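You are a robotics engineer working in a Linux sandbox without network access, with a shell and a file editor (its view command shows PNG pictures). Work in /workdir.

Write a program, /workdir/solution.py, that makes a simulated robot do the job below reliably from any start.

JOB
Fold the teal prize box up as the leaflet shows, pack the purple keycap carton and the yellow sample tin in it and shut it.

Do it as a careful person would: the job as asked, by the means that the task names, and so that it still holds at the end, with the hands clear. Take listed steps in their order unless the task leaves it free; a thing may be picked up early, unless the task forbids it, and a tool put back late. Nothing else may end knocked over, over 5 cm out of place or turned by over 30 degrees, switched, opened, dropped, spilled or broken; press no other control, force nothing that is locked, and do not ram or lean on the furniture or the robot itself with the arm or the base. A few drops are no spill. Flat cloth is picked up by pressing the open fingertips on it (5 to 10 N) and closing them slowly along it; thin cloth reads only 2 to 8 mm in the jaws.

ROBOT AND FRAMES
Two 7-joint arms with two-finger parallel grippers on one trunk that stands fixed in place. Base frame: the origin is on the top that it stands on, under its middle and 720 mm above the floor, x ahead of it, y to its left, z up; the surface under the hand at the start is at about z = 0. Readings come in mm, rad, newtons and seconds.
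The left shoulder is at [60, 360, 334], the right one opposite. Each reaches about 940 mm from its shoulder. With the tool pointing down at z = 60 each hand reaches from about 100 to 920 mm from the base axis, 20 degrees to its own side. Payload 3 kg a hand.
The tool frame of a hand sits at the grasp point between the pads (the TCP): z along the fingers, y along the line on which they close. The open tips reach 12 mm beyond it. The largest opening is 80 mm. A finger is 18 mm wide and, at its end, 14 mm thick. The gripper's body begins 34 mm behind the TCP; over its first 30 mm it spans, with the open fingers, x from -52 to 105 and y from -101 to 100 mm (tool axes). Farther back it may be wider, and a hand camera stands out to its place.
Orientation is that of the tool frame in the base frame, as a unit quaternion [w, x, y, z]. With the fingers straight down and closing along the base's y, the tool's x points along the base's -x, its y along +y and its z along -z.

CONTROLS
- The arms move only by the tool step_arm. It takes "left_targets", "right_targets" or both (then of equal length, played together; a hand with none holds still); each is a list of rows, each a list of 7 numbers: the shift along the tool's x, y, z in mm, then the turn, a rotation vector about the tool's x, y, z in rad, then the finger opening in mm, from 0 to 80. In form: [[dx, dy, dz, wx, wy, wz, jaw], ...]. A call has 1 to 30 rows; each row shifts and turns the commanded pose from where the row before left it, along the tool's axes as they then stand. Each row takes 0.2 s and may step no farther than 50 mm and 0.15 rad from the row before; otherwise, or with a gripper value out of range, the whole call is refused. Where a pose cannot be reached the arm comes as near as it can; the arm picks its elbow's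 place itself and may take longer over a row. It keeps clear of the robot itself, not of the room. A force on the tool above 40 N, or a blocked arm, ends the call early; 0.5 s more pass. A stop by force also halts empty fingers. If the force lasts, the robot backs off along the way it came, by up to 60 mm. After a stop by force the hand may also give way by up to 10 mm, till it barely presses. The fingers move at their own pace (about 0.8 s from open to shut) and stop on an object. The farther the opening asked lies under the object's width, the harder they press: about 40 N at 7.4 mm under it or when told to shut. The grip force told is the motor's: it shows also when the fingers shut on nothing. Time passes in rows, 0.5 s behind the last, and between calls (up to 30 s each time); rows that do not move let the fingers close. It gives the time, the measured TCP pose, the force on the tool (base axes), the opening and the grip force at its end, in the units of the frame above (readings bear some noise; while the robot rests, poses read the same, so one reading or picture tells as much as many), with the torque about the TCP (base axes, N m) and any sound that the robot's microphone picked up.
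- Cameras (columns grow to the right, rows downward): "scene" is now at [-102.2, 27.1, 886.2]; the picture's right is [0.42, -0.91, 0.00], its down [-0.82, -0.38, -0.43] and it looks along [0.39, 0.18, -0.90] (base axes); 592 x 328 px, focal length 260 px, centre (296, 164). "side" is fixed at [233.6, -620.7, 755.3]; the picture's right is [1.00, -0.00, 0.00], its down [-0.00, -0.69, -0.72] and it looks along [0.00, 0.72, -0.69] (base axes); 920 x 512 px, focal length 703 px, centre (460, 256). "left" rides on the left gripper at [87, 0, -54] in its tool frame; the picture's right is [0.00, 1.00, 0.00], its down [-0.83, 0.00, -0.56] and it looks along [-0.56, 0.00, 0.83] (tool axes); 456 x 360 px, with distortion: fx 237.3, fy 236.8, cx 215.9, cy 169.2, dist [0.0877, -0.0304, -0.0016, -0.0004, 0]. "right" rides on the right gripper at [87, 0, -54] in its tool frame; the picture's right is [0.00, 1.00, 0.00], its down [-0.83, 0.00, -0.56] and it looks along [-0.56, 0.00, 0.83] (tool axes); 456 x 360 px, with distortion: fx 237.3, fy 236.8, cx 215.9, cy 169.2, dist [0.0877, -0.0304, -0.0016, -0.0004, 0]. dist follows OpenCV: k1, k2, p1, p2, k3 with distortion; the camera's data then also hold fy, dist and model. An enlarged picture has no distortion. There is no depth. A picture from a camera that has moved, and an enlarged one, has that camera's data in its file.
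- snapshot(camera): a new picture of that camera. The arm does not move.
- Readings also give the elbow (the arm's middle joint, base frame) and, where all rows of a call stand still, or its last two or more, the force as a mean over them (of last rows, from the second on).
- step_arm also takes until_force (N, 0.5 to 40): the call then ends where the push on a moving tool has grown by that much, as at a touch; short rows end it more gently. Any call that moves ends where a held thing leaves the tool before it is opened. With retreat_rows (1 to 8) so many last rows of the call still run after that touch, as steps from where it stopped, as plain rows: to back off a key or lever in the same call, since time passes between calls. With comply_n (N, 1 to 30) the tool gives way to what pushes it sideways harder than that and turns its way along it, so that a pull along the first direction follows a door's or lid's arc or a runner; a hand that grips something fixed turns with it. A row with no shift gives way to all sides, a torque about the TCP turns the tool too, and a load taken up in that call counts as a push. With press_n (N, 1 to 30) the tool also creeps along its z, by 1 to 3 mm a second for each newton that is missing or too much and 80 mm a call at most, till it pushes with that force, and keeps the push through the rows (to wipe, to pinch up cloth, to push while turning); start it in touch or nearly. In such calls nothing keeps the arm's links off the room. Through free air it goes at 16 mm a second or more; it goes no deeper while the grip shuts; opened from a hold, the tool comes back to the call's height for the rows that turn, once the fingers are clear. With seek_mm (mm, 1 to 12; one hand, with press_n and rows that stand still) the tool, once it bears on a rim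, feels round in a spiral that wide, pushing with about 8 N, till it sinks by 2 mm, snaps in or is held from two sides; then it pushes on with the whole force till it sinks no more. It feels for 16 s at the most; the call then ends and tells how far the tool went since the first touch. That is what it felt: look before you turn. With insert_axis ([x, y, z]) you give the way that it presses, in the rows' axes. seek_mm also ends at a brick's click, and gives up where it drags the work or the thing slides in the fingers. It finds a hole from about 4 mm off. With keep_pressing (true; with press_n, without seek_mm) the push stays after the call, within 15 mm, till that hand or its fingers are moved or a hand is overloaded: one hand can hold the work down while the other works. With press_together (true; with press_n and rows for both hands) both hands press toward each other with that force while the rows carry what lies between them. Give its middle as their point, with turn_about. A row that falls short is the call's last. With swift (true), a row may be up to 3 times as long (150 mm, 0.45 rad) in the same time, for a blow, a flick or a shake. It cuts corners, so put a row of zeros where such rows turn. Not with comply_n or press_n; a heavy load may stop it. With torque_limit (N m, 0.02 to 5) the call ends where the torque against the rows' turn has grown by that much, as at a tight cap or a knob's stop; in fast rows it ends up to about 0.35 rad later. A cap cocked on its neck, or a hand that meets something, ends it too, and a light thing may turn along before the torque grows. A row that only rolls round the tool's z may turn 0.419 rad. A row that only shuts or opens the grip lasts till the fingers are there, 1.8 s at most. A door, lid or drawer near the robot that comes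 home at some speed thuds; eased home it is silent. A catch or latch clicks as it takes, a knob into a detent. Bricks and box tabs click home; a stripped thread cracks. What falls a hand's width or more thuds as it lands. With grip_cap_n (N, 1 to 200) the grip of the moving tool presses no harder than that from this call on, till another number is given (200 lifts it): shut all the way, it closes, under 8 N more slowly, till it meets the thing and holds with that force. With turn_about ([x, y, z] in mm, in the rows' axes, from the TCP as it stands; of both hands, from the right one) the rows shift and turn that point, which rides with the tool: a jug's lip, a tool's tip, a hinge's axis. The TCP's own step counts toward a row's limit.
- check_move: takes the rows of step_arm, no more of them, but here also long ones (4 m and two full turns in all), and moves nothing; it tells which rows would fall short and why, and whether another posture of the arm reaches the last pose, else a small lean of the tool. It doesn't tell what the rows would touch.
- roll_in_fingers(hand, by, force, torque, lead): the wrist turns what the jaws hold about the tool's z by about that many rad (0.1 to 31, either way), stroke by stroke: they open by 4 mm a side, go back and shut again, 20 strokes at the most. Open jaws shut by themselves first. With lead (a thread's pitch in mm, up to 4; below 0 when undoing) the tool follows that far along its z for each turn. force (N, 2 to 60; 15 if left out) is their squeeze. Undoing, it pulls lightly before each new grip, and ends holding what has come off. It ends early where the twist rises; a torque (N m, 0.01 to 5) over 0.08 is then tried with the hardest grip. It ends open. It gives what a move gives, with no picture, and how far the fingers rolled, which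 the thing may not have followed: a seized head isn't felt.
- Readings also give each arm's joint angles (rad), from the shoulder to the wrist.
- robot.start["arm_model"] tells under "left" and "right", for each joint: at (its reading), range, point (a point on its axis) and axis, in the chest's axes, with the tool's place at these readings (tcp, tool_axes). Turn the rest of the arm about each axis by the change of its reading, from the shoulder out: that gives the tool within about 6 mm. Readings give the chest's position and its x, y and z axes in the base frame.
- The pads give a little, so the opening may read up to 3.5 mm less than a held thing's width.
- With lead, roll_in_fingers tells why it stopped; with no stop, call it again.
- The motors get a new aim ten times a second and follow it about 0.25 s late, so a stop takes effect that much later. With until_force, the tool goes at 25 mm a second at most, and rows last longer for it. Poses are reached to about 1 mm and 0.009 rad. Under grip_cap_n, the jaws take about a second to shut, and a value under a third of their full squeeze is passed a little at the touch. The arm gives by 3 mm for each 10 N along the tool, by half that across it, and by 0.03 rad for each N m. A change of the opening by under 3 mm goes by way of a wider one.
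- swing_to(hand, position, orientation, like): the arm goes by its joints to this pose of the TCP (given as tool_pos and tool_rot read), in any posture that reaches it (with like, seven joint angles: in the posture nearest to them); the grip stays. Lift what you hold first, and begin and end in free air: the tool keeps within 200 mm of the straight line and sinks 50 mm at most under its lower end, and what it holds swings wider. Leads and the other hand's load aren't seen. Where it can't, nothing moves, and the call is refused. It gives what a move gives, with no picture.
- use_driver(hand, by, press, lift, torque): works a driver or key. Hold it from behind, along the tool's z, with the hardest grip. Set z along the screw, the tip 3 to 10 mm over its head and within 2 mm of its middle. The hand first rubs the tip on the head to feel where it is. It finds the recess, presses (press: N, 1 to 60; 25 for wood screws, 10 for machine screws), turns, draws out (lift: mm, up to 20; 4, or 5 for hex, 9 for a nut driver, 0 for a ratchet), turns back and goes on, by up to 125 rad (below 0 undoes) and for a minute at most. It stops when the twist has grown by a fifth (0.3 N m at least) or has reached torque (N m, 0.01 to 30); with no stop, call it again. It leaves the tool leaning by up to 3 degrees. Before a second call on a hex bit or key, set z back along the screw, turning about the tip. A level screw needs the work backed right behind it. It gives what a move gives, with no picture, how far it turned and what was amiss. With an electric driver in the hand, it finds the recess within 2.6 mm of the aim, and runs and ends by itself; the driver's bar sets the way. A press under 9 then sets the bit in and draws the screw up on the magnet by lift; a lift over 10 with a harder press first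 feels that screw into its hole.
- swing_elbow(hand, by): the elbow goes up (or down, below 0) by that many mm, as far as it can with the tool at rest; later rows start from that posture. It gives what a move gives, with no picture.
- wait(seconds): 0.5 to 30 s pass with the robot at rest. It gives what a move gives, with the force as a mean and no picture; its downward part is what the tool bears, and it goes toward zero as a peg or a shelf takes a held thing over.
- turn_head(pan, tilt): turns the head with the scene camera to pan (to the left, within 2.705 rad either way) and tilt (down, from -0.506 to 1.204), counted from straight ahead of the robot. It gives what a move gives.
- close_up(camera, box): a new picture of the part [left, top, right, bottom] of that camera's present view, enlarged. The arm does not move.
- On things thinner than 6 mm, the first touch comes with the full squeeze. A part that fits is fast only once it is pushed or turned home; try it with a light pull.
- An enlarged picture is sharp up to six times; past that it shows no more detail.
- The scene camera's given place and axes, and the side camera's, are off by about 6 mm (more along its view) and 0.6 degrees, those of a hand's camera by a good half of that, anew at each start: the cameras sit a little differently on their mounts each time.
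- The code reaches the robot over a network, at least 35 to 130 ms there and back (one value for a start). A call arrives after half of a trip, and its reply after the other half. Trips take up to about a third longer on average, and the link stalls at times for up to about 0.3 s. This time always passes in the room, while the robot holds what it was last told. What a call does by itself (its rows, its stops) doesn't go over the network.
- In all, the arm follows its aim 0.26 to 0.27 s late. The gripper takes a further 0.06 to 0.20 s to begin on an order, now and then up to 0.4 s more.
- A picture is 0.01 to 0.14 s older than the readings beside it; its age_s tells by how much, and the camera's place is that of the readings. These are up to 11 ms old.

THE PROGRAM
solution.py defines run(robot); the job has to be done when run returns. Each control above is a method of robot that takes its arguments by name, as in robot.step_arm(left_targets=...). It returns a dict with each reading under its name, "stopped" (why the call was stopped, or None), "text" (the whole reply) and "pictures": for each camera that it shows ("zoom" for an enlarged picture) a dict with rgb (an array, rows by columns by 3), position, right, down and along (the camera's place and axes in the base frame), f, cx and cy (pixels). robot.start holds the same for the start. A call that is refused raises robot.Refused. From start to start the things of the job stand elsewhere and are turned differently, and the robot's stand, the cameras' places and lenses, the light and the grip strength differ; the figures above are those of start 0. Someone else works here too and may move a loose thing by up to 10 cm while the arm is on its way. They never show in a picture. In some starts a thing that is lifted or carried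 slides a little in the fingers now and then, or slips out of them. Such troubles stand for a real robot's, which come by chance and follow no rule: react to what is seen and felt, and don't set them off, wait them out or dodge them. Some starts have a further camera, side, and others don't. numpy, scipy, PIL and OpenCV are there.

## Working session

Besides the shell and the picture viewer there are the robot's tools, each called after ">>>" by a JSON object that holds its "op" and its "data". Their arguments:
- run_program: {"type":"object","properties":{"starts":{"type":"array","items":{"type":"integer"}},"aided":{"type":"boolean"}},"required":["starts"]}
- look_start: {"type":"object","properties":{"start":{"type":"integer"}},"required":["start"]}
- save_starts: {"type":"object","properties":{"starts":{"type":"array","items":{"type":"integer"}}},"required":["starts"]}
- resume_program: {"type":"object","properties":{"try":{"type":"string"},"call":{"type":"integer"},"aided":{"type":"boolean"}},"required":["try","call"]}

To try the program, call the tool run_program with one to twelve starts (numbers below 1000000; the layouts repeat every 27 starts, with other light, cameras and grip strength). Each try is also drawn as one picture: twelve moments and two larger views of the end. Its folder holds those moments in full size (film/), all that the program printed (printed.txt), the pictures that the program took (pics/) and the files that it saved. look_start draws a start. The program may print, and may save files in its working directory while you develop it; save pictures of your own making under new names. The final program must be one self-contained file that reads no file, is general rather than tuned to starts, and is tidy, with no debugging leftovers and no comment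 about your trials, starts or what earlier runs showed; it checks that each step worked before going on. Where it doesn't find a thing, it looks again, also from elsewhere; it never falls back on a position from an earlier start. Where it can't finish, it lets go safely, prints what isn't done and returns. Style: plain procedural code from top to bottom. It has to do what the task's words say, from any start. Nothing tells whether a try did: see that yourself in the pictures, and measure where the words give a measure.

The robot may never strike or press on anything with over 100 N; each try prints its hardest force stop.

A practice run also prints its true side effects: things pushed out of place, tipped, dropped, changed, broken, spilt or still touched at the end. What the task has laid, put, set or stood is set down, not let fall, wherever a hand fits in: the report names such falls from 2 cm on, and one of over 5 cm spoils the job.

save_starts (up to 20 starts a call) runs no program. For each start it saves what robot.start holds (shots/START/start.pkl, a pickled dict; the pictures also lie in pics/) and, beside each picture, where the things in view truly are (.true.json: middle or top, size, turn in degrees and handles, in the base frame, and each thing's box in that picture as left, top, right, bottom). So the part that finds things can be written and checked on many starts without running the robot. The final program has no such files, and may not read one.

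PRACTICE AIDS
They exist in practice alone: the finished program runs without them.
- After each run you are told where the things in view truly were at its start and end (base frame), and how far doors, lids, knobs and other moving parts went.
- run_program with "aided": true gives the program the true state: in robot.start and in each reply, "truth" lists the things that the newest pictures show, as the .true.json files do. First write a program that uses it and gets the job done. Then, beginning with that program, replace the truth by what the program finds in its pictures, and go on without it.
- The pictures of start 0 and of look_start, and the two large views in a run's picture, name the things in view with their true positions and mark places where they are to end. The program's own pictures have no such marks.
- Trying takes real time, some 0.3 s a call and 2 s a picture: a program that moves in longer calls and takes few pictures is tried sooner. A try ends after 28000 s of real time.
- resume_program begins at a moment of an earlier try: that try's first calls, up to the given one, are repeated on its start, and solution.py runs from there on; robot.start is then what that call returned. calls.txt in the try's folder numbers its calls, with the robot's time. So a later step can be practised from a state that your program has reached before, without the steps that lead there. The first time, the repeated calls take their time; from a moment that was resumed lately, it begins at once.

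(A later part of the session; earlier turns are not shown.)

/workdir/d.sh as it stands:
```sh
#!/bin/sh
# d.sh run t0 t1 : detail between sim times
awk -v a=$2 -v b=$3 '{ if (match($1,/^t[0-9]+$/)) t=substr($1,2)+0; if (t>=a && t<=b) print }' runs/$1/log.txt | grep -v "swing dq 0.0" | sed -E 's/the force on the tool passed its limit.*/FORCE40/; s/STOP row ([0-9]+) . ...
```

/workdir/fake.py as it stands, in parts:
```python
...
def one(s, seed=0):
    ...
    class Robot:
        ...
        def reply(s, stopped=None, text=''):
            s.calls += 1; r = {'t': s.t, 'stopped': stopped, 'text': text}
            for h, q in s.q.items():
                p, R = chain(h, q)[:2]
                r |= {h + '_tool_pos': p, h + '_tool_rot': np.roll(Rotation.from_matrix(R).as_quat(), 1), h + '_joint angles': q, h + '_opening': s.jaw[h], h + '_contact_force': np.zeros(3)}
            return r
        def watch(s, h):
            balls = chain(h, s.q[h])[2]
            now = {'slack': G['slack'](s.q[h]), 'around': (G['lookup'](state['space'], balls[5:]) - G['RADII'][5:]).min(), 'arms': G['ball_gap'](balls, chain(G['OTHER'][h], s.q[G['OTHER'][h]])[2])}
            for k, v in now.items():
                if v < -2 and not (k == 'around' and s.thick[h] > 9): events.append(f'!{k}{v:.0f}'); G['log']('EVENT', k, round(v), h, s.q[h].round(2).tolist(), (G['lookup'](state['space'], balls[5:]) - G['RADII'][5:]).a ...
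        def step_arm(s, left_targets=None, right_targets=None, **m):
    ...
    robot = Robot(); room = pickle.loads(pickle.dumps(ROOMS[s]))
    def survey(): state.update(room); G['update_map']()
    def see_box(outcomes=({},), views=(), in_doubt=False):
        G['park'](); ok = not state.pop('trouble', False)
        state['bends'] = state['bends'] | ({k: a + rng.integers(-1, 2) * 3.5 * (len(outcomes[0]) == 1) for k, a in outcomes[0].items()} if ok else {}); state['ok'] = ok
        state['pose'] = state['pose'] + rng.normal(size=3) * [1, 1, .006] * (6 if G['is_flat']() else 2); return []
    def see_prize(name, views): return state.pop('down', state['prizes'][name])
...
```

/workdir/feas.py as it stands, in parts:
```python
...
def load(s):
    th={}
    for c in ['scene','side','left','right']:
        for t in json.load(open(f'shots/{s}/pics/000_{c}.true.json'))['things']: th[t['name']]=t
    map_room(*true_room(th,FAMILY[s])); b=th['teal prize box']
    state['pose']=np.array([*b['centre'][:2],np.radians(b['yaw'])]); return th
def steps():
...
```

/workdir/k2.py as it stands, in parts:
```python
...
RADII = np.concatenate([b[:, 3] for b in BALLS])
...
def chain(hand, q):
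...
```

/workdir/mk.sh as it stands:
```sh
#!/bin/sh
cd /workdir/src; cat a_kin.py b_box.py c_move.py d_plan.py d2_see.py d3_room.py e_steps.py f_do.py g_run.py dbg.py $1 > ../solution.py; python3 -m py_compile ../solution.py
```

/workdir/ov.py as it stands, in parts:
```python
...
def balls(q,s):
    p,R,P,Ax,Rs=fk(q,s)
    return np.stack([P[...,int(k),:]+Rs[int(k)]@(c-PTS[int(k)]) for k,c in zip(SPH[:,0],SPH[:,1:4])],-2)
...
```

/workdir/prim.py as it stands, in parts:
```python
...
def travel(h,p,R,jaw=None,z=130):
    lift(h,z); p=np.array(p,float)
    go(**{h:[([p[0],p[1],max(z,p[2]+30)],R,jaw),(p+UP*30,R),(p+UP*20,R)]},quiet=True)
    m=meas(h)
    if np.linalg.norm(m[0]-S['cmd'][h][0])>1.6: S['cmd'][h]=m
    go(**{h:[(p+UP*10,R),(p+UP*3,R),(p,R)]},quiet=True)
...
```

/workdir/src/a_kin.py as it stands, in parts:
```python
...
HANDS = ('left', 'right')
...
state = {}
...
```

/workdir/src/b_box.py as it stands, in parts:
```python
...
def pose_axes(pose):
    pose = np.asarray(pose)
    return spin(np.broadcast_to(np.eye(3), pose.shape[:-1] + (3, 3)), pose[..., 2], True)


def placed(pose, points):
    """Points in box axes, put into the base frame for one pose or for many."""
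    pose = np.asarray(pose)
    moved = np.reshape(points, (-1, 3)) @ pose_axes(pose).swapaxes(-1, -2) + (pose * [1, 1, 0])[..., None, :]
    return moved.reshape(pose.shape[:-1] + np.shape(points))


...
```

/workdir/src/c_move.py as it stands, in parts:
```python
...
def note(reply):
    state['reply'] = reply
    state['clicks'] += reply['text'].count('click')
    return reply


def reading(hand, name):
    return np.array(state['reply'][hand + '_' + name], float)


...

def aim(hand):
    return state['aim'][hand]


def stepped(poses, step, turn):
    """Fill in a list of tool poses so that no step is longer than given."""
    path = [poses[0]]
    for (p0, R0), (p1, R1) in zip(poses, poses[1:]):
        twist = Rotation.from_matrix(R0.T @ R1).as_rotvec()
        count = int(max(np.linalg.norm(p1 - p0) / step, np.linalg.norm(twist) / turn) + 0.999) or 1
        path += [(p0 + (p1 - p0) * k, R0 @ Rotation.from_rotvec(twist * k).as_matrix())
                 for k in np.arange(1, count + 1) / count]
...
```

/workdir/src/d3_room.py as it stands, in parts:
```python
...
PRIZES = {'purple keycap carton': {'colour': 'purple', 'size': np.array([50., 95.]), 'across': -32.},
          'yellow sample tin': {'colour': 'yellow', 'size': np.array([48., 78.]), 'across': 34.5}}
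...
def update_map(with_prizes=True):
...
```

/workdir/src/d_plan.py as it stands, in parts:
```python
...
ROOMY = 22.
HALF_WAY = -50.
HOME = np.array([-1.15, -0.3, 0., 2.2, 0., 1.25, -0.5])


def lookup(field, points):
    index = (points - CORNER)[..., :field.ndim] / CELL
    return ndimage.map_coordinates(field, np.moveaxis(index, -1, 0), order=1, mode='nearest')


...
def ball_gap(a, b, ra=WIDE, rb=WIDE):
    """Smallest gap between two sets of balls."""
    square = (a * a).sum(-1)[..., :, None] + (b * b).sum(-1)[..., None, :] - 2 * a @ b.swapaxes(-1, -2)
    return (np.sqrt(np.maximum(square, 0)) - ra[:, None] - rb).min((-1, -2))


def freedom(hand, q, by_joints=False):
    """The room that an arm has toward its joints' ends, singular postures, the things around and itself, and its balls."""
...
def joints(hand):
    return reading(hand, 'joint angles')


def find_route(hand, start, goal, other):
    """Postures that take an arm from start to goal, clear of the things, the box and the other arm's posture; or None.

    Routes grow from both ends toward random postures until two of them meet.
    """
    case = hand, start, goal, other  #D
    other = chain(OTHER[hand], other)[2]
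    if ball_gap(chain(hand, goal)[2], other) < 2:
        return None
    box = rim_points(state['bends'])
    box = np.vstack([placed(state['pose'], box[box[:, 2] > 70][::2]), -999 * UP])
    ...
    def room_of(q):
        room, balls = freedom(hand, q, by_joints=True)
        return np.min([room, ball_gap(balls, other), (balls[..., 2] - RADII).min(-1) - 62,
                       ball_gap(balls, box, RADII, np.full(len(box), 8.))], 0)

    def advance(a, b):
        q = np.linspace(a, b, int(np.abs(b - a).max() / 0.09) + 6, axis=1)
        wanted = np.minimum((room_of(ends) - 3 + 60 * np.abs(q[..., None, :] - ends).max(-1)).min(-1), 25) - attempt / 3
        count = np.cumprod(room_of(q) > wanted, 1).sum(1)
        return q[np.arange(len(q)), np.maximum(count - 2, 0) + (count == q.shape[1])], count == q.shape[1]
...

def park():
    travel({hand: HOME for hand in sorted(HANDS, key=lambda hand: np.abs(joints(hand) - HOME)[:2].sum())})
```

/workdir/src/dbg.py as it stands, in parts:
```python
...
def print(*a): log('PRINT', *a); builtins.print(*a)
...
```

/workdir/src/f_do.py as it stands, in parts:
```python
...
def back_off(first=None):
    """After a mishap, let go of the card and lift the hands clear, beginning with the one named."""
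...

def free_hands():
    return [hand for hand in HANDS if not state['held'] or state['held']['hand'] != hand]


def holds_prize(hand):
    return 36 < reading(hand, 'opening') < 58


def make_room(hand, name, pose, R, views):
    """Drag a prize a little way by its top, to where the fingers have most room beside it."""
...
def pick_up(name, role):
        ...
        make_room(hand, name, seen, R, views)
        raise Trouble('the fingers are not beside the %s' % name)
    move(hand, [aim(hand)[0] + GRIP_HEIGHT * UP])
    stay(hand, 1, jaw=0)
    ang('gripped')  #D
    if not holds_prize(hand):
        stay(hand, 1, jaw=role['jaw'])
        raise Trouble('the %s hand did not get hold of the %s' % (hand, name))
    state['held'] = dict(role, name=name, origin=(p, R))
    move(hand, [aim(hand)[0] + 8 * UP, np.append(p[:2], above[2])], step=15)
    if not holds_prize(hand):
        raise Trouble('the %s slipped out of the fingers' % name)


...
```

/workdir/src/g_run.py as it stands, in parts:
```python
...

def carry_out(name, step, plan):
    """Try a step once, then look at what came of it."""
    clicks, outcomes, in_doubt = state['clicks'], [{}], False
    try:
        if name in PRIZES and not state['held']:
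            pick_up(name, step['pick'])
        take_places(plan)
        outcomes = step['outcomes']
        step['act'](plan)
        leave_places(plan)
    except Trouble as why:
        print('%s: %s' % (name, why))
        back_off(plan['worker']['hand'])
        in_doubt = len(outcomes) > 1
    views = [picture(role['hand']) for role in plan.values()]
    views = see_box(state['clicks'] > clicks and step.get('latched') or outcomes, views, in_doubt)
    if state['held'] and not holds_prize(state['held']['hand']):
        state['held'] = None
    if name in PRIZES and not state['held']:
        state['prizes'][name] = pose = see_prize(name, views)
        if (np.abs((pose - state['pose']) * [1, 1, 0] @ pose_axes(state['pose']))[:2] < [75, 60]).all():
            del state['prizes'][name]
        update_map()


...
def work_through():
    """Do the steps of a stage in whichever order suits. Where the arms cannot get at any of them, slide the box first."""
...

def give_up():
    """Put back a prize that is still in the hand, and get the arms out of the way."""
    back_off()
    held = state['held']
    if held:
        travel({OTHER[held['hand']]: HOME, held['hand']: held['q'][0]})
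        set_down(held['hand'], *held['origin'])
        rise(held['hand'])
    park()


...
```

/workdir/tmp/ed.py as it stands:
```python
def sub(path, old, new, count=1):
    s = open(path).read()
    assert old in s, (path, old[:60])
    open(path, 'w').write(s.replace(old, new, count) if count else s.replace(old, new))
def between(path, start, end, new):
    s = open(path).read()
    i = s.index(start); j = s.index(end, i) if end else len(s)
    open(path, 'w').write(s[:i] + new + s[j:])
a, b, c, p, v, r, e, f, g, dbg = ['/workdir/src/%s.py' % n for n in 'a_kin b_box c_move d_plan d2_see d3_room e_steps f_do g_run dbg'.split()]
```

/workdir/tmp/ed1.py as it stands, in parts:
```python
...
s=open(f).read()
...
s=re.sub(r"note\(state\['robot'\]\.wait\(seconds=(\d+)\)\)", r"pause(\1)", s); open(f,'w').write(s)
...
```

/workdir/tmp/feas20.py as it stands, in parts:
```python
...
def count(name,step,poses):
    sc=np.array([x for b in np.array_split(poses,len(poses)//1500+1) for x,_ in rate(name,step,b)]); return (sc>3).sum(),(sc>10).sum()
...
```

```bash
cd /workdir; grep -E "^    > |^PLAN|^SLIDE" runs/081_start28/log.txt | sed -n '/> nudged/,$p' | sed -E 's/LBE=[0-9]+ LFE=[0-9]+ //; s/RBE=[0-9]+ RFE=[0-9]+ //; s/\{.worker.*//; s/\{.holder.*//' | cut -c1-150; sed -n 1,70p src/b_box.py
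```

```text
    > nudged FW=18 IW=1 LS=90 RS=90 WT=1 @[[341, 181, 2], 180, 0] 
    > nudge off FW=18 IW=1 LS=84 RS=90 WT=1 @[[341, 181, 2], 180, 0] 
    > rolled FW=90 IW=57 LS=90 RS=90 WT=98 @[[343, 180, 2], 179, 0] 
    > pinched FW=90 IW=109 LS=88 RS=90 WT=71 @[[343, 180, 2], 179, 0] 
    > light FW=90 IW=108 LS=88 RS=90 WT=73 @[[343, 180, 2], 179, 0] 
    > pressed FW=90 IW=91 LS=89 RS=90 WT=89 @[[343, 180, 1], 179, 0] 
    > smoothed FW=91 IW=89 LS=89 RS=90 WT=90 @[[343, 180, 1], 179, 0] 
    > done FW=90 IW=89 LS=89 RS=90 WT=90 @[[343, 180, 2], 179, 0] 
PLAN back wall 18 t 828.4 [341.3 176.9 179.5] 
    > pinched FW=90 IW=89 LS=89 RLW=1 RS=91 WT=90 @[[340, 180, 2], 180, 0] 
    > tipped BW=28 FW=90 IW=98 LLW=0 LS=90 RLW=1 RS=88 WT=82 @[[339, 85, 71], 179, 45] 
    > back BW=7 FW=90 IW=98 LLW=0 LS=90 RLW=1 RS=89 WT=82 @[[341, 165, 44], 179, 33] 
    > done BW=6 FW=90 IW=98 LLW=0 LS=90 RLW=1 RS=89 WT=82 @[[341, 166, 2], 179, 0] 
PLAN back wall 22 t 866.0 [338.5 161.1 179.9] 
    > pinched BW=6 FW=90 IW=98 LLW=0 LS=90 RLW=1 RS=89 WT=82 @[[340, 166, 2], 179, 0] 
    > tipped BW=75 FW=90 IW=98 LLW=0 LS=90 L=5 RLW=1 RS=89 WT=82 @[[339, 101, 79], 179, 78] 
    > back BW=24 FW=90 IW=98 LLW=0 LS=90 L=5 RLW=1 RS=89 WT=82 @[[340, 166, 3], 179, 1] 
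    > done BW=24 FW=90 IW=98 LLW=0 LS=90 L=5 RLW=1 RS=89 WT=82 @[[339, 166, 2], 179, 0] 
PLAN right lid wing 20 t 895.2 [339.1 164.  179.5] 
    > rocked BW=23 FW=90 IW=98 LLW=0 LS=90 L=2 LF=1 RLW=1 RS=89 WT=82 @[[339, 159, 32], 179, 23] 
    > lifted BW=23 FW=90 IW=98 LLW=0 LS=90 L=1 LF=1 RLW=41 RS=89 WT=82 @[[342, 160, 33], 179, 24] 
    > rest BW=23 FW=90 IW=98 LLW=0 LS=90 L=1 LF=1 RLW=16 RS=89 WT=82 @[[342, 160, 33], 179, 24] 
    > peak BW=23 FW=90 IW=98 LLW=0 LS=90 L=1 LF=1 RLW=160 RS=89 WT=82 @[[342, 160, 33], 179, 24] 
    > done BW=23 FW=90 IW=98 LLW=0 LS=90 L=1 LF=1 RLW=95 RS=89 WT=82 @[[342, 160, 33], 179, 24] 
SLIDE left front wall 8 [380. 320. 170.]
    > pinched BW=23 FW=90 IW=99 LLW=0 LS=90 L=2 LF=1 RLW=95 RS=89 WT=82 @[[342, 166, 2], 179, 0] 
    > let go BW=23 FW=90 IW=98 LLW=0 LS=90 L=2 LF=1 RLW=95 RS=89 WT=81 @[[381, 319, 2], 170, 0] 
PLAN lid flap 22 t 994.3 [380.5 319.8 170.3] 
    > rocked BW=22 FW=90 IW=98 LLW=0 LS=90 L=2 LF=1 RLW=95 RS=89 WT=81 @[[380, 314, 29], 170, 21] 
    > lifted BW=22 FW=90 IW=98 LLW=0 LS=90 L=1 LF=45 RLW=95 RS=89 WT=81 @[[380, 313, 32], 170, 23] 
    > rest BW=22 FW=90 IW=98 LLW=0 LS=90 L=1 LF=18 RLW=95 RS=89 WT=81 @[[380, 313, 32], 170, 23] 
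    > peak BW=22 FW=90 IW=98 LLW=0 LS=90 L=1 LF=100 RLW=95 RS=89 WT=81 @[[381, 313, 32], 170, 23] 
    > done BW=22 FW=90 IW=98 LLW=0 LS=90 L=1 LF=58 RLW=95 RS=89 WT=81 @[[381, 313, 32], 170, 23] 
SLIDE right right side 12 [160. 100. 250.]
    > pinched BW=22 FW=90 IW=98 LLW=0 LS=90 L=2 LF=58 RLW=95 RS=89 WT=81 @[[382, 319, 2], 170, 0] 
    > let go BW=22 FW=90 IW=98 LLW=0 LS=90 L=2 LF=58 RLW=95 RS=90 WT=81 @[[159, 101, 2], -110, 0] 
PLAN left lid wing 21 t 1095.5 [ 157.7   99.3 -109.8] 
    > rocked BW=21 FW=90 IW=98 LLW=0 LS=90 L=2 LF=57 RLW=94 RS=90 WT=81 @[[165, 99, 29], -110, 21] 
    > lifted BW=21 FW=90 IW=98 LLW=45 LS=90 L=1 LF=57 RLW=94 RS=90 WT=81 @[[166, 99, 32], -110, 23] 
    > rest BW=21 FW=90 IW=98 LLW=18 LS=90 L=1 LF=57 RLW=94 RS=90 WT=81 @[[166, 99, 32], -110, 23] 
    > peak BW=21 FW=90 IW=98 LLW=162 LS=90 L=1 LF=57 RLW=94 RS=90 WT=81 @[[166, 99, 32], -110, 23] 
    > done BW=21 FW=90 IW=98 LLW=97 LS=90 L=1 LF=57 RLW=94 RS=90 WT=81 @[[166, 99, 32], -110, 23] 
PLAN purple keycap carton 21 t 1165.9 [ 157.1  100.2 -109.9] 
    > gripped BW=21 FW=90 IW=98 LLW=97 LS=90 L=2 LF=57 RLW=94 RS=90 WT=81 @[[160, 101, 2], -110, 0] 
    > set down -0.2 BW=21 FW=90 IW=98 LLW=97 LS=90 L=2 LF=57 RLW=94 RS=90 WT=81 @[[160, 101, 2], -110, 0] 
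PLAN purple keycap carton 24 t 1223.1 [ 157.1   99.7 -109.8] 
    > gripped BW=21 FW=90 IW=98 LLW=97 LS=90 L=2 LF=57 RLW=94 RS=90 WT=81 @[[160, 101, 2], -110, 0] 
    > set down 0.2 BW=21 FW=90 IW=98 LLW=97 LS=90 L=2 LF=57 RLW=94 RS=90 WT=81 @[[160, 101, 2], -110, 0] 
PLAN yellow sample tin 16 t 1276.9 [ 156.3   99.6 -109.8] 
    > gripped BW=21 FW=90 IW=98 LLW=97 LS=90 L=2 LF=57 RLW=94 RS=90 WT=81 @[[160, 101, 2], -110, 0] 
    > set down 0.3 BW=21 FW=90 IW=98 LLW=97 LS=90 L=2 LF=57 RLW=94 RS=90 WT=81 @[[160, 101, 2], -110, 0] 
SLIDE right right side 11 [ 360.  240. -180.]
    > pinched BW=21 FW=90 IW=98 LLW=97 LS=90 L=2 LF=57 RLW=94 RS=90 WT=81 @[[161, 102, 2], -111, 0] 
    > let go BW=21 FW=90 IW=98 LLW=97 LS=90 L=2 LF=57 RLW=94 RS=90 WT=81 @[[361, 240, 2], 180, 0] 
PLAN lid 17 t 1364.4 [ 360.8  240.2 -180.2] 
    > 120 BW=90 FW=90 IW=98 LLW=97 LS=90 L=27 LF=58 RLW=94 RS=89 WT=81 @[[362, 240, 2], 180, 0] 
    > lid 46 BW=90 FW=90 IW=98 LLW=97 LS=90 L=43 LF=58 RLW=94 RS=89 WT=82 @[[362, 240, 2], 180, 0] 
    > off BW=90 FW=90 IW=98 LLW=97 LS=90 L=44 LF=58 RLW=94 RS=89 WT=82 @[[362, 240, 2], 180, 0] 
    > lid 63 BW=90 FW=90 IW=98 LLW=97 LS=90 L=60 LF=58 RLW=94 RS=89 WT=82 @[[362, 240, 2], 180, 0] 
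    > bent BW=86 FW=90 IW=98 LLW=97 LS=90 L=66 LF=103 RLW=94 RS=89 WT=82 @[[362, 240, 2], 180, 0] 
    > lid 67 BW=85 FW=90 IW=98 LLW=97 LS=90 L=70 LF=101 RLW=94 RS=89 WT=82 @[[362, 238, 2], 180, 0] 
    > lid 71 BW=86 FW=90 IW=98 LLW=96 LS=90 L=72 LF=100 RLW=94 RS=89 WT=82 @[[362, 237, 2], 180, 0] 
    > lid 76 BW=86 FW=90 IW=98 LLW=96 LS=90 L=76 LF=97 RLW=94 RS=89 WT=82 @[[362, 237, 2], -180, 0] 
    > lid 82 BW=87 FW=90 IW=98 LLW=96 LS=90 L=82 LF=93 RLW=94 RS=89 WT=82 @[[362, 237, 2], -180, 0] 
    > let go BW=87 FW=90 IW=98 LLW=96 LS=90 L=84 LF=93 RLW=94 RS=89 WT=82 @[[362, 237, 2], -180, 0] 
    > lid 87 BW=87 FW=90 IW=98 LLW=96 LS=90 L=87 LF=91 RLW=94 RS=89 WT=82 @[[362, 237, 2], -180, 0] 
    > lid 92 BW=88 FW=90 IW=98 LLW=96 LS=90 L=92 LF=88 RLW=94 RS=89 WT=82 @[[362, 236, 2], -180, 0] 
    > half BW=88 FW=90 IW=98 LLW=96 LS=90 L=92 LF=87 RLW=94 RS=89 WT=82 @[[362, 236, 2], -180, 0] 
    > pressed -6.7 BW=88 FW=90 IW=97 LLW=96 LS=90 L=95 LF=84 RLW=94 RS=89 WT=83 @[[362, 236, 2], -180, 0] 
    > clear BW=88 FW=90 IW=97 LLW=96 LS=90 L=95 LF=84 RLW=94 RS=89 WT=83 @[[362, 236, 2], -180, 0] 


# ---------------------------------------------------------------- the box
# Box axes: u across, v toward the lid, from the middle of the floor. A pose is x, y and the direction of u.

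def whole(half):
    return half + [(-u, v) for u, v in half[::-1]]


def panel(parent, outward, crease, outline):
    outline = np.array([(u, v, 0.) for u, v in outline])
    outward = np.array([*outward, 0.])
    rim = [np.linspace(a, b, int(np.linalg.norm(b - a) / 14) + 2)[:-1] for a, b in zip(outline, np.roll(outline, -1, 0))]
    along = np.cross(outward, UP)
    middle = ((outline @ along).max() + (outline @ along).min()) / 2
    return {'parent': parent, 'out': outward, 'axis': along, 'hinge': outward * crease + along * middle + 1.5 * UP,
            'reach': (outline @ outward).max() - crease, 'outline': outline + 1.5 * UP,
            'rim': np.concatenate(rim) + 1.5 * UP}


PANELS = {
    'floor': panel(None, (0, 1), 0, whole([(89.5, -76.5), (89.5, 76.5)])),
    'front wall': panel('floor', (0, -1), 76.5, whole([(89, -129.5), (89, -76.5)])),
    'wall top': panel('front wall', (0, -1), 129.5, whole([(86, -136.3), (86, -129.5)])),
    'inner wall': panel('wall top', (0, -1), 136.3, whole([(83, -185), (86, -136.3)])),
    'back wall': panel('floor', (0, 1), 76.5, whole([(89, 76.5), (89, 129.6)])),
    'lid': panel('back wall', (0, 1), 129.6, whole([(85, 129.6), (85, 272.7)])),
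    'lid flap': panel('lid', (0, 1), 272.7, whole([(80, 272.7), (68, 316)]))}
for sign, word in ((1, 'right'), (-1, 'left')):
    PANELS[word + ' side'] = panel('floor', (sign, 0), 89.5, [
        (sign * u, v) for u, v in ((89.5, -73), (142.5, -73), (142.5, 73), (89.5, 73))])
    PANELS[word + ' lid wing'] = panel('lid', (sign, 0), 85, [
        (sign * u, v) for u, v in ((85, 135), (100, 143), (117, 161), (128.5, 185), (128.5, 247), (85, 264))])
    for end, place in ((-1, ' front ear'), (1, ' back ear')):
        PANELS[word + place] = panel(word + ' side', (0, end), 73, [
            (sign * u, end * v) for u, v in ((92, 73), (139.5, 73), (139.5, 112), (130, 131.5), (92, 131.5))])
LOCKED = ['front wall', 'wall top', 'inner wall', 'left side', 'right side', 'left front ear', 'right front ear']


def panel_frames(bends):
    """For each panel, the turn and shift that take it from the flat sheet to its place under these folding angles."""
    frames = {'floor': (np.eye(3), np.zeros(3))}
    for name, part in PANELS.items():
        if part['parent']:
            R, t = frames[part['parent']]
            F = turned(part['axis'], bends.get(name, 0.))
            frames[name] = R @ F, t + R @ (part['hinge'] - F @ part['hinge'])
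    return frames


def rim_points(bends, without=()):
    return np.concatenate([PANELS[name]['rim'] @ R.T + t for name, (R, t) in panel_frames(bends).items()
                           if name not in without])


def pose_axes(pose):
    pose = np.asarray(pose)
    return spin(np.broadcast_to(np.eye(3), pose.shape[:-1] + (3, 3)), pose[..., 2], True)


def placed(pose, points):
    """Points in box axes, put into the base frame for one pose or for many."""
    pose = np.asarray(pose)
    moved = np.reshape(points, (-1, 3)) @ pose_axes(pose).swapaxes(-1, -2) + (pose * [1, 1, 0])[..., None, :]
    return moved.reshape(pose.shape[:-1] + np.shape(points))


def on_box(p, R):
    """A tool pose in box axes, put into the base frame."""
    return placed(state['pose'], p), pose_axes(state['pose']) @ R
```

```bash
cd /workdir; python3 -c "
import pickle,glob
f=sorted(glob.glob('runs/081_start28/look*.pkl'))[-1]
d=pickle.load(open(f,'rb'))
for k,v in d['true'].items(): print(repr(k),v)
"; ./d.sh 081_start28 828 900 220; grep -n "def tip_step" -A42 src/e_steps.py
```

```text
'' {'name': 'teal prize box', 'centre': [362.0, 236.0, 2.0], 'size': [179.0, 153.0, 3.0], 'yaw': -180.0, 'tilt': 0, 'foot_top_z': [0.0, 3.0]}
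'purple keycap carton' {'name': 'purple keycap carton', 'centre': [393.0, 241.0, 12.0], 'size': [50.0, 95.0, 17.0], 'yaw': 180.0, 'tilt': 0, 'foot_top_z': [3.0, 20.0]}
'inside' {'name': 'teal prize box inside', 'top': [362.0, 235.0, 3.0], 'size': [152.0, 116.0], 'yaw': -180.0}
'yellow sample tin' {'name': 'yellow sample tin', 'centre': [325.0, 246.0, 12.0], 'size': [48.0, 78.0, 17.0], 'yaw': -1.0, 'tilt': 0, 'foot_top_z': [3.0, 20.0]}
'leaflet' {'name': 'leaflet', 'centre': [619.0, 151.0, 133.0], 'size': [420.0, 193.0, 265.0], 'yaw': -90.0, 'tilt': 0, 'foot_top_z': [0.0, 265.0]}
'prizes board' {'name': 'prizes board', 'centre': [137.0, 619.0, 4.0], 'size': [160.0, 160.0, 7.0], 'yaw': 175.0, 'tilt': 0, 'foot_top_z': [0.0, 7.0]}
'lid flap' {'name': 'teal prize box lid flap', 'centre': [362.0, 302.0, 26.0], 'handles': [[362.0, 303.0, 11.0]], 'moves': 'turns', 'axis': [-1.0, 0.0, 0.0], 'pivot': [362.0, 301.0, 48.0], 'now': 83.9, 'shut_open': [90.0, 0.0]}
'right lid wing' {'name': 'teal prize box right lid wing', 'centre': [278.0, 232.0, 31.0], 'handles': [[279.0, 243.0, 14.0]], 'moves': 'turns', 'axis': [0.0, -1.0, 0.05], 'pivot': [277.0, 229.0, 51.0], 'now': 93.9, 'shut_open': [90.0, 0.0]}
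'lid' {'name': 'teal prize box lid', 'centre': [362.0, 229.0, 51.0], 'moves': 'turns', 'axis': [-1.0, 0.0, 0.0], 'pivot': [362.0, 158.0, 54.0], 'now': 94.8, 'shut_open': [90.0, 0.0]}
'orange t-shirt' {'name': 'orange t-shirt', 'centre': [358.0, 668.0, 28.0], 'corners': [[373.0, 546.0, 16.0], [465.0, 625.0, 19.0], [357.0, 772.0, 23.0], [241.0, 698.0, 12.0]], 'top_z': 94.0}
'right back ear' {'name': 'teal prize box right back ear', 'centre': [301.0, 163.0, 28.0], 'handles': [[324.0, 163.0, 24.0]], 'moves': 'turns', 'axis': [0.0, 0.0, 1.0], 'pivot': [272.0, 163.0, 29.0], 'now': 89.7, 'shut_open': [90.0, 0.0]}
'teal t-shirt' {'name': 'teal t-shirt', 'centre': [606.0, -289.0, 28.0], 'corners': [[607.0, -393.0, 23.0], [723.0, -318.0, 12.0], [591.0, -167.0, 16.0], [499.0, -245.0, 19.0]], 'top_z': 94.0}
'folded purple t-shirt' {'name': 'folded purple t-shirt', 'centre': [358.0, -310.0, 10.0], 'size': [215.0, 244.0, 21.0], 'yaw': -95.0, 'tilt': 0, 'foot_top_z': [0.0, 21.0]}
'left lid wing' {'name': 'teal prize box left lid wing', 'centre': [445.0, 232.0, 31.0], 'handles': [[443.0, 244.0, 14.0]], 'moves': 'turns', 'axis': [0.0, 1.0, -0.05], 'pivot': [447.0, 230.0, 51.0], 'now': 95.8, 'shut_open': [90.0, 0.0]}
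'left back ear' {'name': 'teal prize box left back ear', 'centre': [422.0, 163.0, 28.0], 'handles': [[399.0, 163.0, 18.0]], 'moves': 'turns', 'axis': [0.0, 0.0, -1.0], 'pivot': [451.0, 163.0, 29.0], 'now': 89.5, 'shut_open': [90.0, 0.0]}
'back wall' {'name': 'teal prize box back wall', 'centre': [362.0, 159.0, 28.0], 'moves': 'turns', 'axis': [-1.0, 0.0, 0.0], 'pivot': [362.0, 160.0, 2.0], 'now': 87.8, 'shut_open': [90.0, 0.0]}
'right side' {'name': 'teal prize box right side', 'centre': [272.0, 236.0, 28.0], 'moves': 'turns', 'axis': [0.0, 1.0, 0.0], 'pivot': [272.0, 236.0, 2.0], 'now': 89.7, 'shut_open': [90.0, 0.0]}
'left side' {'name': 'teal prize box left side', 'centre': [451.0, 237.0, 28.0], 'moves': 'turns', 'axis': [0.0, -1.0, 0.0], 'pivot': [451.0, 237.0, 2.0], 'now': 89.7, 'shut_open': [90.0, 0.0]}
'right front ear' {'name': 'teal prize box right front ear', 'centre': [301.0, 310.0, 28.0], 'handles': [[324.0, 310.0, 24.0]], 'moves': 'turns', 'axis': [0.0, 0.0, -1.0], 'pivot': [272.0, 310.0, 29.0], 'now': 89.6, 'shut_open': [90.0, 0.0]}
'front wall' {'name': 'teal prize box front wall', 'centre': [362.0, 313.0, 28.0], 'moves': 'turns', 'axis': [1.0, 0.0, 0.0], 'pivot': [362.0, 313.0, 2.0], 'now': 89.6, 'shut_open': [90.0, 0.0]}
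'left front ear' {'name': 'teal prize box left front ear', 'centre': [422.0, 310.0, 28.0], 'handles': [[399.0, 310.0, 18.0]], 'moves': 'turns', 'axis': [0.0, 0.0, 1.0], 'pivot': [451.0, 310.0, 29.0], 'now': 89.6, 'shut_open': [90.0, 0.0]}
'wall top' {'name': 'teal prize box wall top', 'centre': [362.0, 310.0, 55.0], 'moves': 'turns', 'axis': [1.0, 0.0, 0.0], 'pivot': [362.0, 313.0, 55.0], 'now': 82.8, 'shut_open': [90.0, 0.0]}
'inner wall' {'name': 'teal prize box inner wall', 'centre': [362.0, 307.0, 29.0], 'handles': [[362.0, 306.0, 11.0]], 'moves': 'turns', 'axis': [1.0, 0.0, 0.0], 'pivot': [362.0, 307.0, 55.0], 'now': 97.3, 'shut_open': [90.0, 0.0]}
LOOK 36 park pic 73 share 0.88 len 3164 moved [-1.4 3.6 -0.5] err [0.1 4.3 0.4] {'FW': (90, 84, 89.5), 'WT': (90, 91, 89.8), 'IW': (90, 90, 89.4), 'LS': (90, 91, 89.3), 'RS': (90, 91, 91.5), 'LFE': (90, 90, 89.6), 'RFE':
 proof 25424
PLAN back wall 18 t 828.4 [341.3 176.9 179.5] {'worker': ('right', ([ 0., 130., 0.]), ([0. , 1. , 0.2]), ([ 0. , 0.2, -1. ]))}
 t838 r [-89.6 -41.6 105.1] e [-0.1 0.4 0.1] F [-0.3 -0.6 -0.1] j 43.8 
LOOK 37 hover pic 74 share 1.00 len 784 moved [2. 0.3 0.1] err [2.6 3.4 0.7] 
 t840 r [-89.8 -45.2 70.7] e [-0.3 1. 0.1] F [-0. 0.6 0.7] j 43.8 
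 t841 r [-89.8 -41.6 47.2] e [-0.3 0.4 0.2] F [ 0.1 -0.2 0.4] j 43.8 
 t843 r [-89.8 -41.6 47.3] e [-0.3 0.4 0.3] F [-0. 0.3 1. ] j 2.9 
 > pinched FW=90 IW=89 LBE=84 LFE=90 LS=89 RBE=78 RFE=90 RLW=1 RS=91 WT=90 @[[340, 180, 2], 180, 0] 
 t848 r [-89.2 97.7 129.8] e [ 0.3 -0.9 3.3] F [ 0.2 -3.2 7.9] j 2.9 
 > tipped BW=28 FW=90 IW=98 LBE=84 LFE=90 LLW=0 LS=90 RBE=81 RFE=90 RLW=1 RS=88 WT=82 @[[339, 85, 71], 179, 45] 
 t850 r [-89.8 9. 110.5] e [-0.3 -1.1 0.9] F [ 0.3 0. -0.5] j 2.9 
 t853 r [-90.8 -45.3 61. ] e [-1.3 -3.3 14. ] F [ 3. 5. 25.3] j 2.9 
 > back BW=7 FW=90 IW=98 LBE=84 LFE=90 LLW=0 LS=90 RBE=82 RFE=90 RLW=1 RS=89 WT=82 @[[341, 165, 44], 179, 33] 
 t855 r [-90.6 -45.4 61.2] e [-1.1 -3.4 14.2] F [0.1 0.2 0. ] j 29.7 
 > done BW=6 FW=90 IW=98 LBE=84 LFE=90 LLW=0 LS=90 RBE=82 RFE=90 RLW=1 RS=89 WT=82 @[[341, 166, 2], 179, 0] 
 t856 r [-89. -43.5 103.7] e [ 0.5 -1.5 -1.3] F [ 0.3 -0.2 0.1] j 29.7 
 t857 r [-90.3 -42.5 106.3] e [-0.8 -0.5 1.3] F [ 0.4 -0.1 0.9] j 29.7 
LOOK 38 park pic 76 share 0.92 len 2534 moved [ 1.8 15.8 0.2] err [2.5 5. 0.8] {'BW': (8, 9, 5.7)}
PLAN back wall 22 t 866.0 [338.5 161.1 179.9] {'worker': ('left', ([ 0., 130., 0.]), ([ 0. , -1. , -0.2]), ([ 0. , 0.2, -1. ]))}
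 t871 l swing dq 0.12 e [ 0. -0.3 -0.3] 
 t872 l [-89.6 -41.8 104.8] e [-0.1 0.2 -0.2] F [-0.7 0.1 -0.2] j 44.2 
LOOK 39 hover pic 77 share 0.99 len 1162 moved [-1.5 -3.6 -1. ] err [ 1. 1.4 -0.2] 
 t873 l [-89.4 -46.6 70.9] e [ 0.1 -0.4 0.3] F [1. 0.8 1.2] j 44.2 
 t875 l [-90. -42.1 46.4] e [-0.5 -0.1 -0.6] F [ 0.2 -0.6 0.4] j 44.2 
 t877 l [-89.9 -42.1 46.4] e [-0.4 -0.1 -0.6] F [ 0.4 0.2 -0.1] j 2.8 
 > pinched BW=6 FW=90 IW=98 LBE=84 LFE=90 LLW=0 LS=90 RBE=82 RFE=90 RLW=1 RS=89 WT=82 @[[340, 166, 2], 179, 0] 
 t881 l [-89.7 98.4 127.1] e [-0.2 -0.1 0.6] F [-0.2 0.4 2.7] j 2.8 
 > tipped BW=75 FW=90 IW=98 LBE=89 LFE=90 LLW=0 LS=90 L=5 RBE=88 RFE=90 RLW=1 RS=89 WT=82 @[[339, 101, 79], 179, 78] 
 t884 l [-89. 9.4 109.8] e [ 0.5 -0.6 0.2] F [-0.5 0.4 0.3] j 2.8 
 t886 l [-89.7 -44.1 47.3] e [-0.2 -2.1 0.3] F [-0.4 -0.3 -0.2] j 2.8 
 > back BW=24 FW=90 IW=98 LBE=84 LFE=90 LLW=0 LS=90 L=5 RBE=82 RFE=90 RLW=1 RS=89 WT=82 @[[340, 166, 3], 179, 1] 
 t888 l [-89.7 -42.9 47.1] e [-0.2 -0.9 0.1] F [0.5 0.2 0.4] j 29.6 
 > done BW=24 FW=90 IW=98 LBE=84 LFE=90 LLW=0 LS=90 L=5 RBE=82 RFE=90 RLW=1 RS=89 WT=82 @[[339, 166, 2], 179, 0] 
 t889 l [-90. -42.9 104.4] e [-0.5 -0.9 -0.6] F [0.4 0.1 0.6] j 29.6 
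 t890 l [-90.3 -42.9 104.2] e [-0.8 -0.9 -0.8] F [0.6 0.6 0.2] j 29.6 
LOOK 40 park pic 79 share 0.78 len 2898 moved [ 0.2 -1.8 0.2] err [-0.1 1.3 0.5] {'BW': (24, 25, 24.3)}
LOOK 41 park pic 79 share 0.78 len 2898 moved [ 0.2 -1.8 0.2] err [-0.1 1.3 0.5] {'BW': (24, 25, 24.3)}
LOOK 42 park pic 79 share 0.83 len 2870 moved [ 0.4 -1.8 0. ] err [0.1 1.3 0.4] {'BW': (28, 27, 24.3)}
 proof 8974
PLAN right lid wing 20 t 895.2 [339.1 164. 179.5] {'holder': ('right', ([-41., 216., 3.]), ([-1. , 0. , -0.3]), ([ 0.3, 0. , -1. ])), 'worker': ('left', ([ 15., 216., 0.]), ([1., 0., 0.]), ([ 0., 0., -1.]))}
128:def tip_step(name, peak, grips, bends):
129-    """One hand holds the tray by a side and tips it over the crease of its front or back wall, which the table then bends.
130-
131-    The front wall is too short for that, so the other hand holds it down.
132-    """
133-    out, walls = PANELS[name]['out'], rim_points(bends)
134-    swept = np.array([about(name, point, -angle) for point in walls for angle in (5, peak / 2, peak)])
135-    step = {'worker': [], 'raised': np.vstack([swept[::4], rim_points({name: 15})])}
136-    for cost, (v, lean) in enumerate(grips):
137-        for sign in (1, -1):
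138-            for facing in (V, -V):
139-                p, R = np.array([sign * 89.5, v, 47.]), tool(facing, -lean * out)
140-                keys = [tipped(name, p, R, angle) for angle in np.linspace(0, peak, 4)]
141-                if body_gap(p, R, walls) > 2 and body_gap(*keys[-1], PANELS[name]['rim']) > 12:
142-                    step['worker'].append({'keys': [hovering(p, R), *keys], 'spot': 130 * out, 'jaw': 44, 'name': name, 'peak': peak, 'cost': cost})
143-    if name == 'front wall':
144-        step['holder'] = [option for option in holder_options([-118 * V], leaning_to(-V, (18, 24, 32, 42)), bends, 10.)
145-                          if body_gap(*option['keys'][1], swept) > 0]
146-    return step
147-
148-
149-def behind_inner_wall(front, inner):
150-    """Where a fingertip's corner pushes on the inner wall when the front wall and the inner wall stand at these angles to the table."""
151-    F, t = panel_frames({'front wall': front, 'wall top': 0.7 * (inner - front), 'inner wall': 0.3 * (inner - front)})['inner wall']
152-    along = np.interp(inner, [80, 100, 120, 165], [48.7, 33.7, 33.7, 52])
153-    return F @ [0, -136.3 - along, 0] + t - np.interp(inner, [80, 100], [15, 0]) * UP
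154-
155-
156-def pusher(corner):
157-    """Tool position that puts the outer corner of the open hand's leading finger at a point."""
158-    return corner + TIP * UP - (PAD[1] + ROLL_JAW / 2) * V
159-
160-
161-def roll_step(bends):
162-    """One hand holds a side upright by pinching it, while the other rolls the front wall up and the inner wall over the ears.
163-
164-    That hand first pushes the other side upright, since the ear of a leaning side stands high and catches in the creases.
165-    """
166-    front, bend = bends['front wall'] - 6, bends.get('wall top', 0) + bends.get('inner wall', 0)
167-    way = [(angle, angle + bend + min(angle - front, 28) / 2) for angle in np.arange(front, 90, 3.5)]
168-    way += [(90, inner) for inner in np.arange(way[-1][1] + 3, 183, 3)]
169-    way = [pusher(behind_inner_wall(front, min(inner, 180))) for front, inner in way]
170-    way = [way[0] - 12 * V + 8 * UP * (front + bend > 120), *way]
```

```bash
cd /workdir; cp -r src tmp/src_ctx14a; PYTHONPATH=tmp python3 - <<'E'
from ed import *
sub(c, """    state['clicks'] += reply['text'].count('click')
    return reply
""", """    state['clicks'] += reply['text'].count('click')
    if state['held'] and not holds_prize(state['held']['hand']):
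        state['held'] = None
    return reply
""")
sub(c, """def aim(hand):
    return state['aim'][hand]
""", """def aim(hand):
    return state['aim'][hand]


def holds_prize(hand):
    return 36 < reading(hand, 'opening') < 58


def free_hands():
    return [hand for hand in HANDS if not state['held'] or state['held']['hand'] != hand]
""")
sub(f, """def free_hands():
    return [hand for hand in HANDS if not state['held'] or state['held']['hand'] != hand]


def holds_prize(hand):
    return 36 < reading(hand, 'opening') < 58


""", "")
sub(f, """    state['held'] = dict(role, name=name, origin=(p, R))
""", """    width, length = PRIZES[name]['size']
    corners = np.array([(u * width, v * length, 15.) for u in (-0.4, 0.4) for v in (-0.5, 0, 0.5)])
    state['held'] = dict(role, name=name, origin=(p, R), corners=(placed(seen, corners) - p) @ R)
""")
sub(g, """    if state['held'] and not holds_prize(state['held']['hand']):
        state['held'] = None
""", "")
sub(p, """        room, balls = freedom(hand, q, by_joints=True)
        return np.min([room, ball_gap(balls, other), (balls[..., 2] - RADII).min(-1) - 62,
                       ball_gap(balls, box, RADII, np.full(len(box), 8.))], 0)
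""", """        room, balls = freedom(hand, q, by_joints=True)
        if hand not in free_hands():
            p, R = chain(hand, q)[:2]
            prize = p[..., None, :] + state['held']['corners'] @ R.swapaxes(-1, -2)
            room = np.min([room, lookup(state['space'], prize).min(-1) - 10, prize[..., 2].min(-1) - 55,
                           ball_gap(prize, other, THIN), ball_gap(prize, box, THIN, THIN)], 0)
        return np.min([room, ball_gap(balls, other), (balls[..., 2] - RADII).min(-1) - 62, ball_gap(balls, box, RADII, THIN)], 0)
""")
sub(p, '''    """Postures that take an arm from start to goal, clear of the things, the box and the other arm's posture; or None.
''', '''    """Postures that take an arm and its load from start to goal, clear of the things, the box and the other arm; or None.
''')
sub(p, "HALF_WAY = -50.\n", "HALF_WAY = -50.\nTHIN = np.array([8.])\n")
sub(p, """def park():
    travel({hand: HOME for hand in sorted(HANDS, key=lambda hand: np.abs(joints(hand) - HOME)[:2].sum())})
""", '''def park():
    """Take both arms out of the way, at a second go if something stops them."""
    goals = {hand: HOME for hand in sorted(HANDS, key=lambda hand: np.abs(joints(hand) - HOME)[:2].sum())}
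    try:
        travel(goals)
    except Trouble:
        back_off()
        travel(goals)
''')
sub(g, """def give_up():""", '''def do_job():
    """Work through the steps. Where that comes to a halt, look at everything anew and go on, twice at the most."""
    for attempt in range(2):
        try:
            return work_through()
        except Trouble as why:
            print('Looking again, since %s.' % why)
            back_off()
            views = see_box(in_doubt=True)
            for name in [] if state['held'] else list(state['prizes']):
                place_prize(name, views)
    work_through()


def give_up():''')
sub(g, """        survey()
        work_through()
""", """        survey()
        do_job()
""")
sub(g, """    if name in PRIZES and not state['held']:
        state['prizes'][name] = pose = see_prize(name, views)
        if (np.abs((pose - state['pose']) * [1, 1, 0] @ pose_axes(state['pose']))[:2] < [75, 60]).all():
            del state['prizes'][name]
        update_map()
""", """    if name in PRIZES and not state['held']:
        place_prize(name, views)
""")
sub(g, """def carry_out(name, step, plan):""", '''def place_prize(name, views):
    """Note where a prize now is, or strike it off if it lies in the box."""
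    state['prizes'][name] = pose = see_prize(name, views)
    if (np.abs((pose - state['pose']) * [1, 1, 0] @ pose_axes(state['pose']))[:2] < [75, 60]).all():
        del state['prizes'][name]
    update_map()


def carry_out(name, step, plan):''')
E
./mk.sh; cat fake.py | head -120; cat fk.sh
```

```text
import sys, os, pickle, time, builtins
os.makedirs('/workdir/tmp/fake', exist_ok=True); os.chdir('/workdir/tmp/fake')
src = open(os.environ.get('SOL', '/workdir/solution.py')).read()
ROOMS = pickle.load(open('/workdir/tmp/rooms.pkl', 'rb'))
def one(s, seed=0):
    G = {}
    exec(src.replace("reading(hand, 'contact_force') @ out > 2.5", 'True').replace("'log.txt'", f"'log{s}.txt'").replace("'full.txt'", "'/dev/null'").replace('default_rng(0)', f'default_rng({seed})'), G)
    np, state, chain, follow, Rotation = G['np'], G['state'], G['chain'], G['follow'], G['Rotation']
    events = []; rng = np.random.default_rng(seed); worst = {'slack': 99, 'around': 99, 'arms': 99}
    class Robot:
        class Refused(Exception): pass
        def __init__(s):
            s.q = {h: G['HOME'].copy() for h in G['HANDS']}; s.jaw = {h: 80. for h in s.q}; s.t = 0; s.calls = 0; s.thick = {h: 3 for h in s.q}; s.start = s.reply()
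        def reply(s, stopped=None, text=''):
            s.calls += 1; r = {'t': s.t, 'stopped': stopped, 'text': text}
            for h, q in s.q.items():
                p, R = chain(h, q)[:2]
                r |= {h + '_tool_pos': p, h + '_tool_rot': np.roll(Rotation.from_matrix(R).as_quat(), 1), h + '_joint angles': q, h + '_opening': s.jaw[h], h + '_contact_force': np.zeros(3)}
            return r
        def watch(s, h):
            balls = chain(h, s.q[h])[2]
            now = {'slack': G['slack'](s.q[h]), 'around': (G['lookup'](state['space'], balls[5:]) - G['RADII'][5:]).min(), 'arms': G['ball_gap'](balls, chain(G['OTHER'][h], s.q[G['OTHER'][h]])[2])}
                if v < -2 and not (k == 'around' and s.thick[h] > 9): events.append(f'!{k}{v:.0f}'); G['log']('EVENT', k, round(v), h, s.q[h].round(2).tolist(), (G['lookup'](state['space'], balls[5:]) - G['RADII'][5:]).argmin() + 5)
        def step_arm(s, left_targets=None, right_targets=None, **m):
            h, rows = ('left', left_targets) if left_targets else ('right', right_targets)
            p, R = chain(h, s.q[h])[:2]; assert len(rows) <= 30
            for i, r in enumerate(rows):
                assert np.linalg.norm(r[:3]) <= 50 and np.linalg.norm(r[3:6]) <= .15 and 0 <= r[6] <= 80, r
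                p = p + R @ r[:3]; R = R @ Rotation.from_rotvec(r[3:6]).as_matrix(); s.t += .2
                q0 = s.q[h]
                if np.any(r[:6]): s.q[h] = follow(h, s.q[h], p, R)
                s.jaw[h] = max(r[6], s.thick[h]) if r[6] < 45 else r[6]
                if G['slack'](s.q[h]) < -3 or np.linalg.norm(chain(h, s.q[h])[0] - p) > 3:
                    s.q[h] = np.clip(s.q[h], G['LOW'], G['HIGH']); events.append('!REACH'); G['log']('REACH', h, i, chain(h, s.q[h])[0] - p, q0.round(2).tolist(), s.q[h].round(2).tolist(), np.linalg.svd(chain(h, s.q[h])[3])[1][-1]); return s.reply(text='out of reach')
                if i % 4 == 3 or i == len(rows) - 1: s.watch(h)
                if 'until_force' in m and i + 1 >= min(len(rows) * (.46 if len(rows) < 28 else .9), 28): return s.reply(f'row {i + 1} line')
            s.t += .6; return s.reply(text='click' if m.get('press_n') == 28 else '')
        def swing_to(s, hand, position, like, orientation):
            q0 = s.q[hand]
            for q in np.linspace(q0, like, 6): s.q[hand] = q; s.watch(hand)
            s.t += 2.5; return s.reply()
        def wait(s, seconds): s.t += seconds; return s.reply()
    robot = Robot(); room = pickle.loads(pickle.dumps(ROOMS[s]))
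    def survey(): state.update(room); G['update_map']()
    def see_box(outcomes=({},), views=(), in_doubt=False):
        G['park'](); ok = not state.pop('trouble', False)
        state['bends'] = state['bends'] | ({k: a + rng.integers(-1, 2) * 3.5 * (len(outcomes[0]) == 1) for k, a in outcomes[0].items()} if ok else {}); state['ok'] = ok
        state['pose'] = state['pose'] + rng.normal(size=3) * [1, 1, .006] * (6 if G['is_flat']() else 2); return []
    def see_prize(name, views): return state.pop('down', state['prizes'][name])
    def put(plan):
        p, R = G['on_box'](*plan['worker']['keys'][1]); g, A = state['held']['keys'][1]; M = R @ A.T; c = p - M @ g
        state['down'] = np.array([c[0], c[1], np.arctan2(M[1, 0], M[0, 0])])
    def wrap(name, before=None, after=None):
        f = G[name]
        def g(*a, **k):
            if before: before(*a)
            r = f(*a, **k)
            if after: after(*a)
            return r
        G[name] = g
    G.update(survey=survey, see_box=see_box, see_prize=see_prize, check_box=lambda hands: None, picture=lambda c: None, trace_prize=lambda *a: None,
             find_prize=lambda v, n, w: state['prizes'][n].copy())
    G['print'] = lambda *a: (events.append('<' + ' '.join(map(str, a))[:90] + '>'), G['log'](*a))
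    wrap('trace_plan', lambda n, sc, p: events.append(f"{G['short'](n)}{sc:.0f}"))
    wrap('slide', lambda w: events.append('~'), lambda w: events.append('%.0f' % G['pose_distance'](w[0], state['pose'])))
    wrap('back_off', lambda *a: state.update(trouble=True))
    wrap('pick_up', lambda n, r: (robot.thick.update({r['hand']: 48}), events.append(str(r['hold']))))
    wrap('put_in', put, lambda p: robot.thick.update(left=3, right=3))
    t = time.time(); G['run'](robot)
    out = []
    for e in events:
        if out and e[0] == '!' and out[-1][:4] == e[:4]: out[-1] = max(e, out[-1], key=lambda x: (len(x), x))
        else: out.append(e)
    builtins.print(s, 'sim %d calls %d cpu %d:' % (robot.t, robot.calls, time.time() - t), ' '.join(out).replace('~ ', '~').replace('<The box is folded, packed and shut.>', 'OK'), flush=True)
if __name__ == '__main__':
    seed = int(os.environ.get('SEED', 0))
    for s in map(int, sys.argv[1:]): one(s, seed)
#!/bin/sh
export OMP_NUM_THREADS=1 OPENBLAS_NUM_THREADS=1
echo "$@" | tr ' ' '\n' | xargs -P2 -n1 python3 /workdir/fake.py 2>&1
```

```bash
cd /workdir; python3 - <<'E'
s=open('fake.py').read()
s=s.replace("""            for k, v in now.items():
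""","""            if state.get('held') and state['held']['hand'] == h and chain(h, s.q[h])[0][2] > 75:
                p, R = chain(h, s.q[h])[:2]; now['prize'] = G['lookup'](state['space'], p + state['held']['corners'] @ R.T).min() - 8
            for k, v in now.items():
""")
s=s.replace("for q in np.linspace(q0, like, 6)","for q in np.linspace(q0, like, 14)")
open('fake.py','w').write(s)
E
time ./fk.sh 12 7 16 25 8 13
```

```text
12 sim 1026 calls 520 cpu 54: ~141 RS18 LS14 RFE13 ~417 LFE21 RBE20 ~57 LBE20 ~274 FW19 IW12 BW21 RLW19 ~80 LF22 LLW21 PKC15 (-10, 26, 0) YST21 (10, 26, 0) ~62 L21 OK
7 sim 1238 calls 623 cpu 80: ~94 LS12 ~120 RS19 RBE14 ~130 LFE20 LBE15 ~86 RFE19 ~272 FW14 ~56 IW12 ~111 BW22 LLW12 ~535 ~202 RLW20 ~204 LF18 PKC21 (10, 14, 0) YST22 (-45, -26, 13) YST23 (0, 0, 0) ~471 L22 OK
16 sim 1098 calls 554 cpu 60: LS7 ~131 RS18 RBE19 ~174 LBE19 LFE19 RFE12 FW14 IW16 BW10 ~348 RLW20 ~185 LF19 ~124 LLW20 ~198 PKC22 (0, 14, 0) YST21 (-45, 0, -13) YST24 (0, 0, 0) ~298 L17 OK
25 sim 1181 calls 596 cpu 68: ~144 LS9 ~442 RS21 LFE20 LBE12 RBE12 ~357 RFE20 ~122 FW19 ~345 IW19 ~79 BW22 ~483 LLW20 RLW20 ~279 LF21 PKC22 (-45, -26, -26) <purple keycap carton: the arms have no free way> PKC24 (-45, -26, -26) !prize-13 PKC13 (0, 0, 0) ~115 YST22 (0, 26, 0) ~182 L15 OK
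8 sim 1211 calls 607 cpu 77: ~180 ~183 ~175 LS14 ~62 RS15 LFE12 ~374 RFE21 RBE20 ~82 LBE19 FW14 IW16 BW15 ~409 RLW20 LLW16 ~339 LF22 ~177 PKC13 (-10, 26, 0) YST22 (0, 0, 0) ~137 L17 OK
13 sim 1062 calls 539 cpu 64: LS15 ~126 RS15 ~177 LBE20 LFE19 RFE19 ~100 RBE17 FW12 ~107 IW21 BW20 ~356 RLW18 LLW13 ~376 LF22 ~178 PKC22 (0, 0, 0) YST12 (0, 26, 0) ~105 L19 OK
real	3m34.800s
user	6m23.168s
sys	0m19.093s
```

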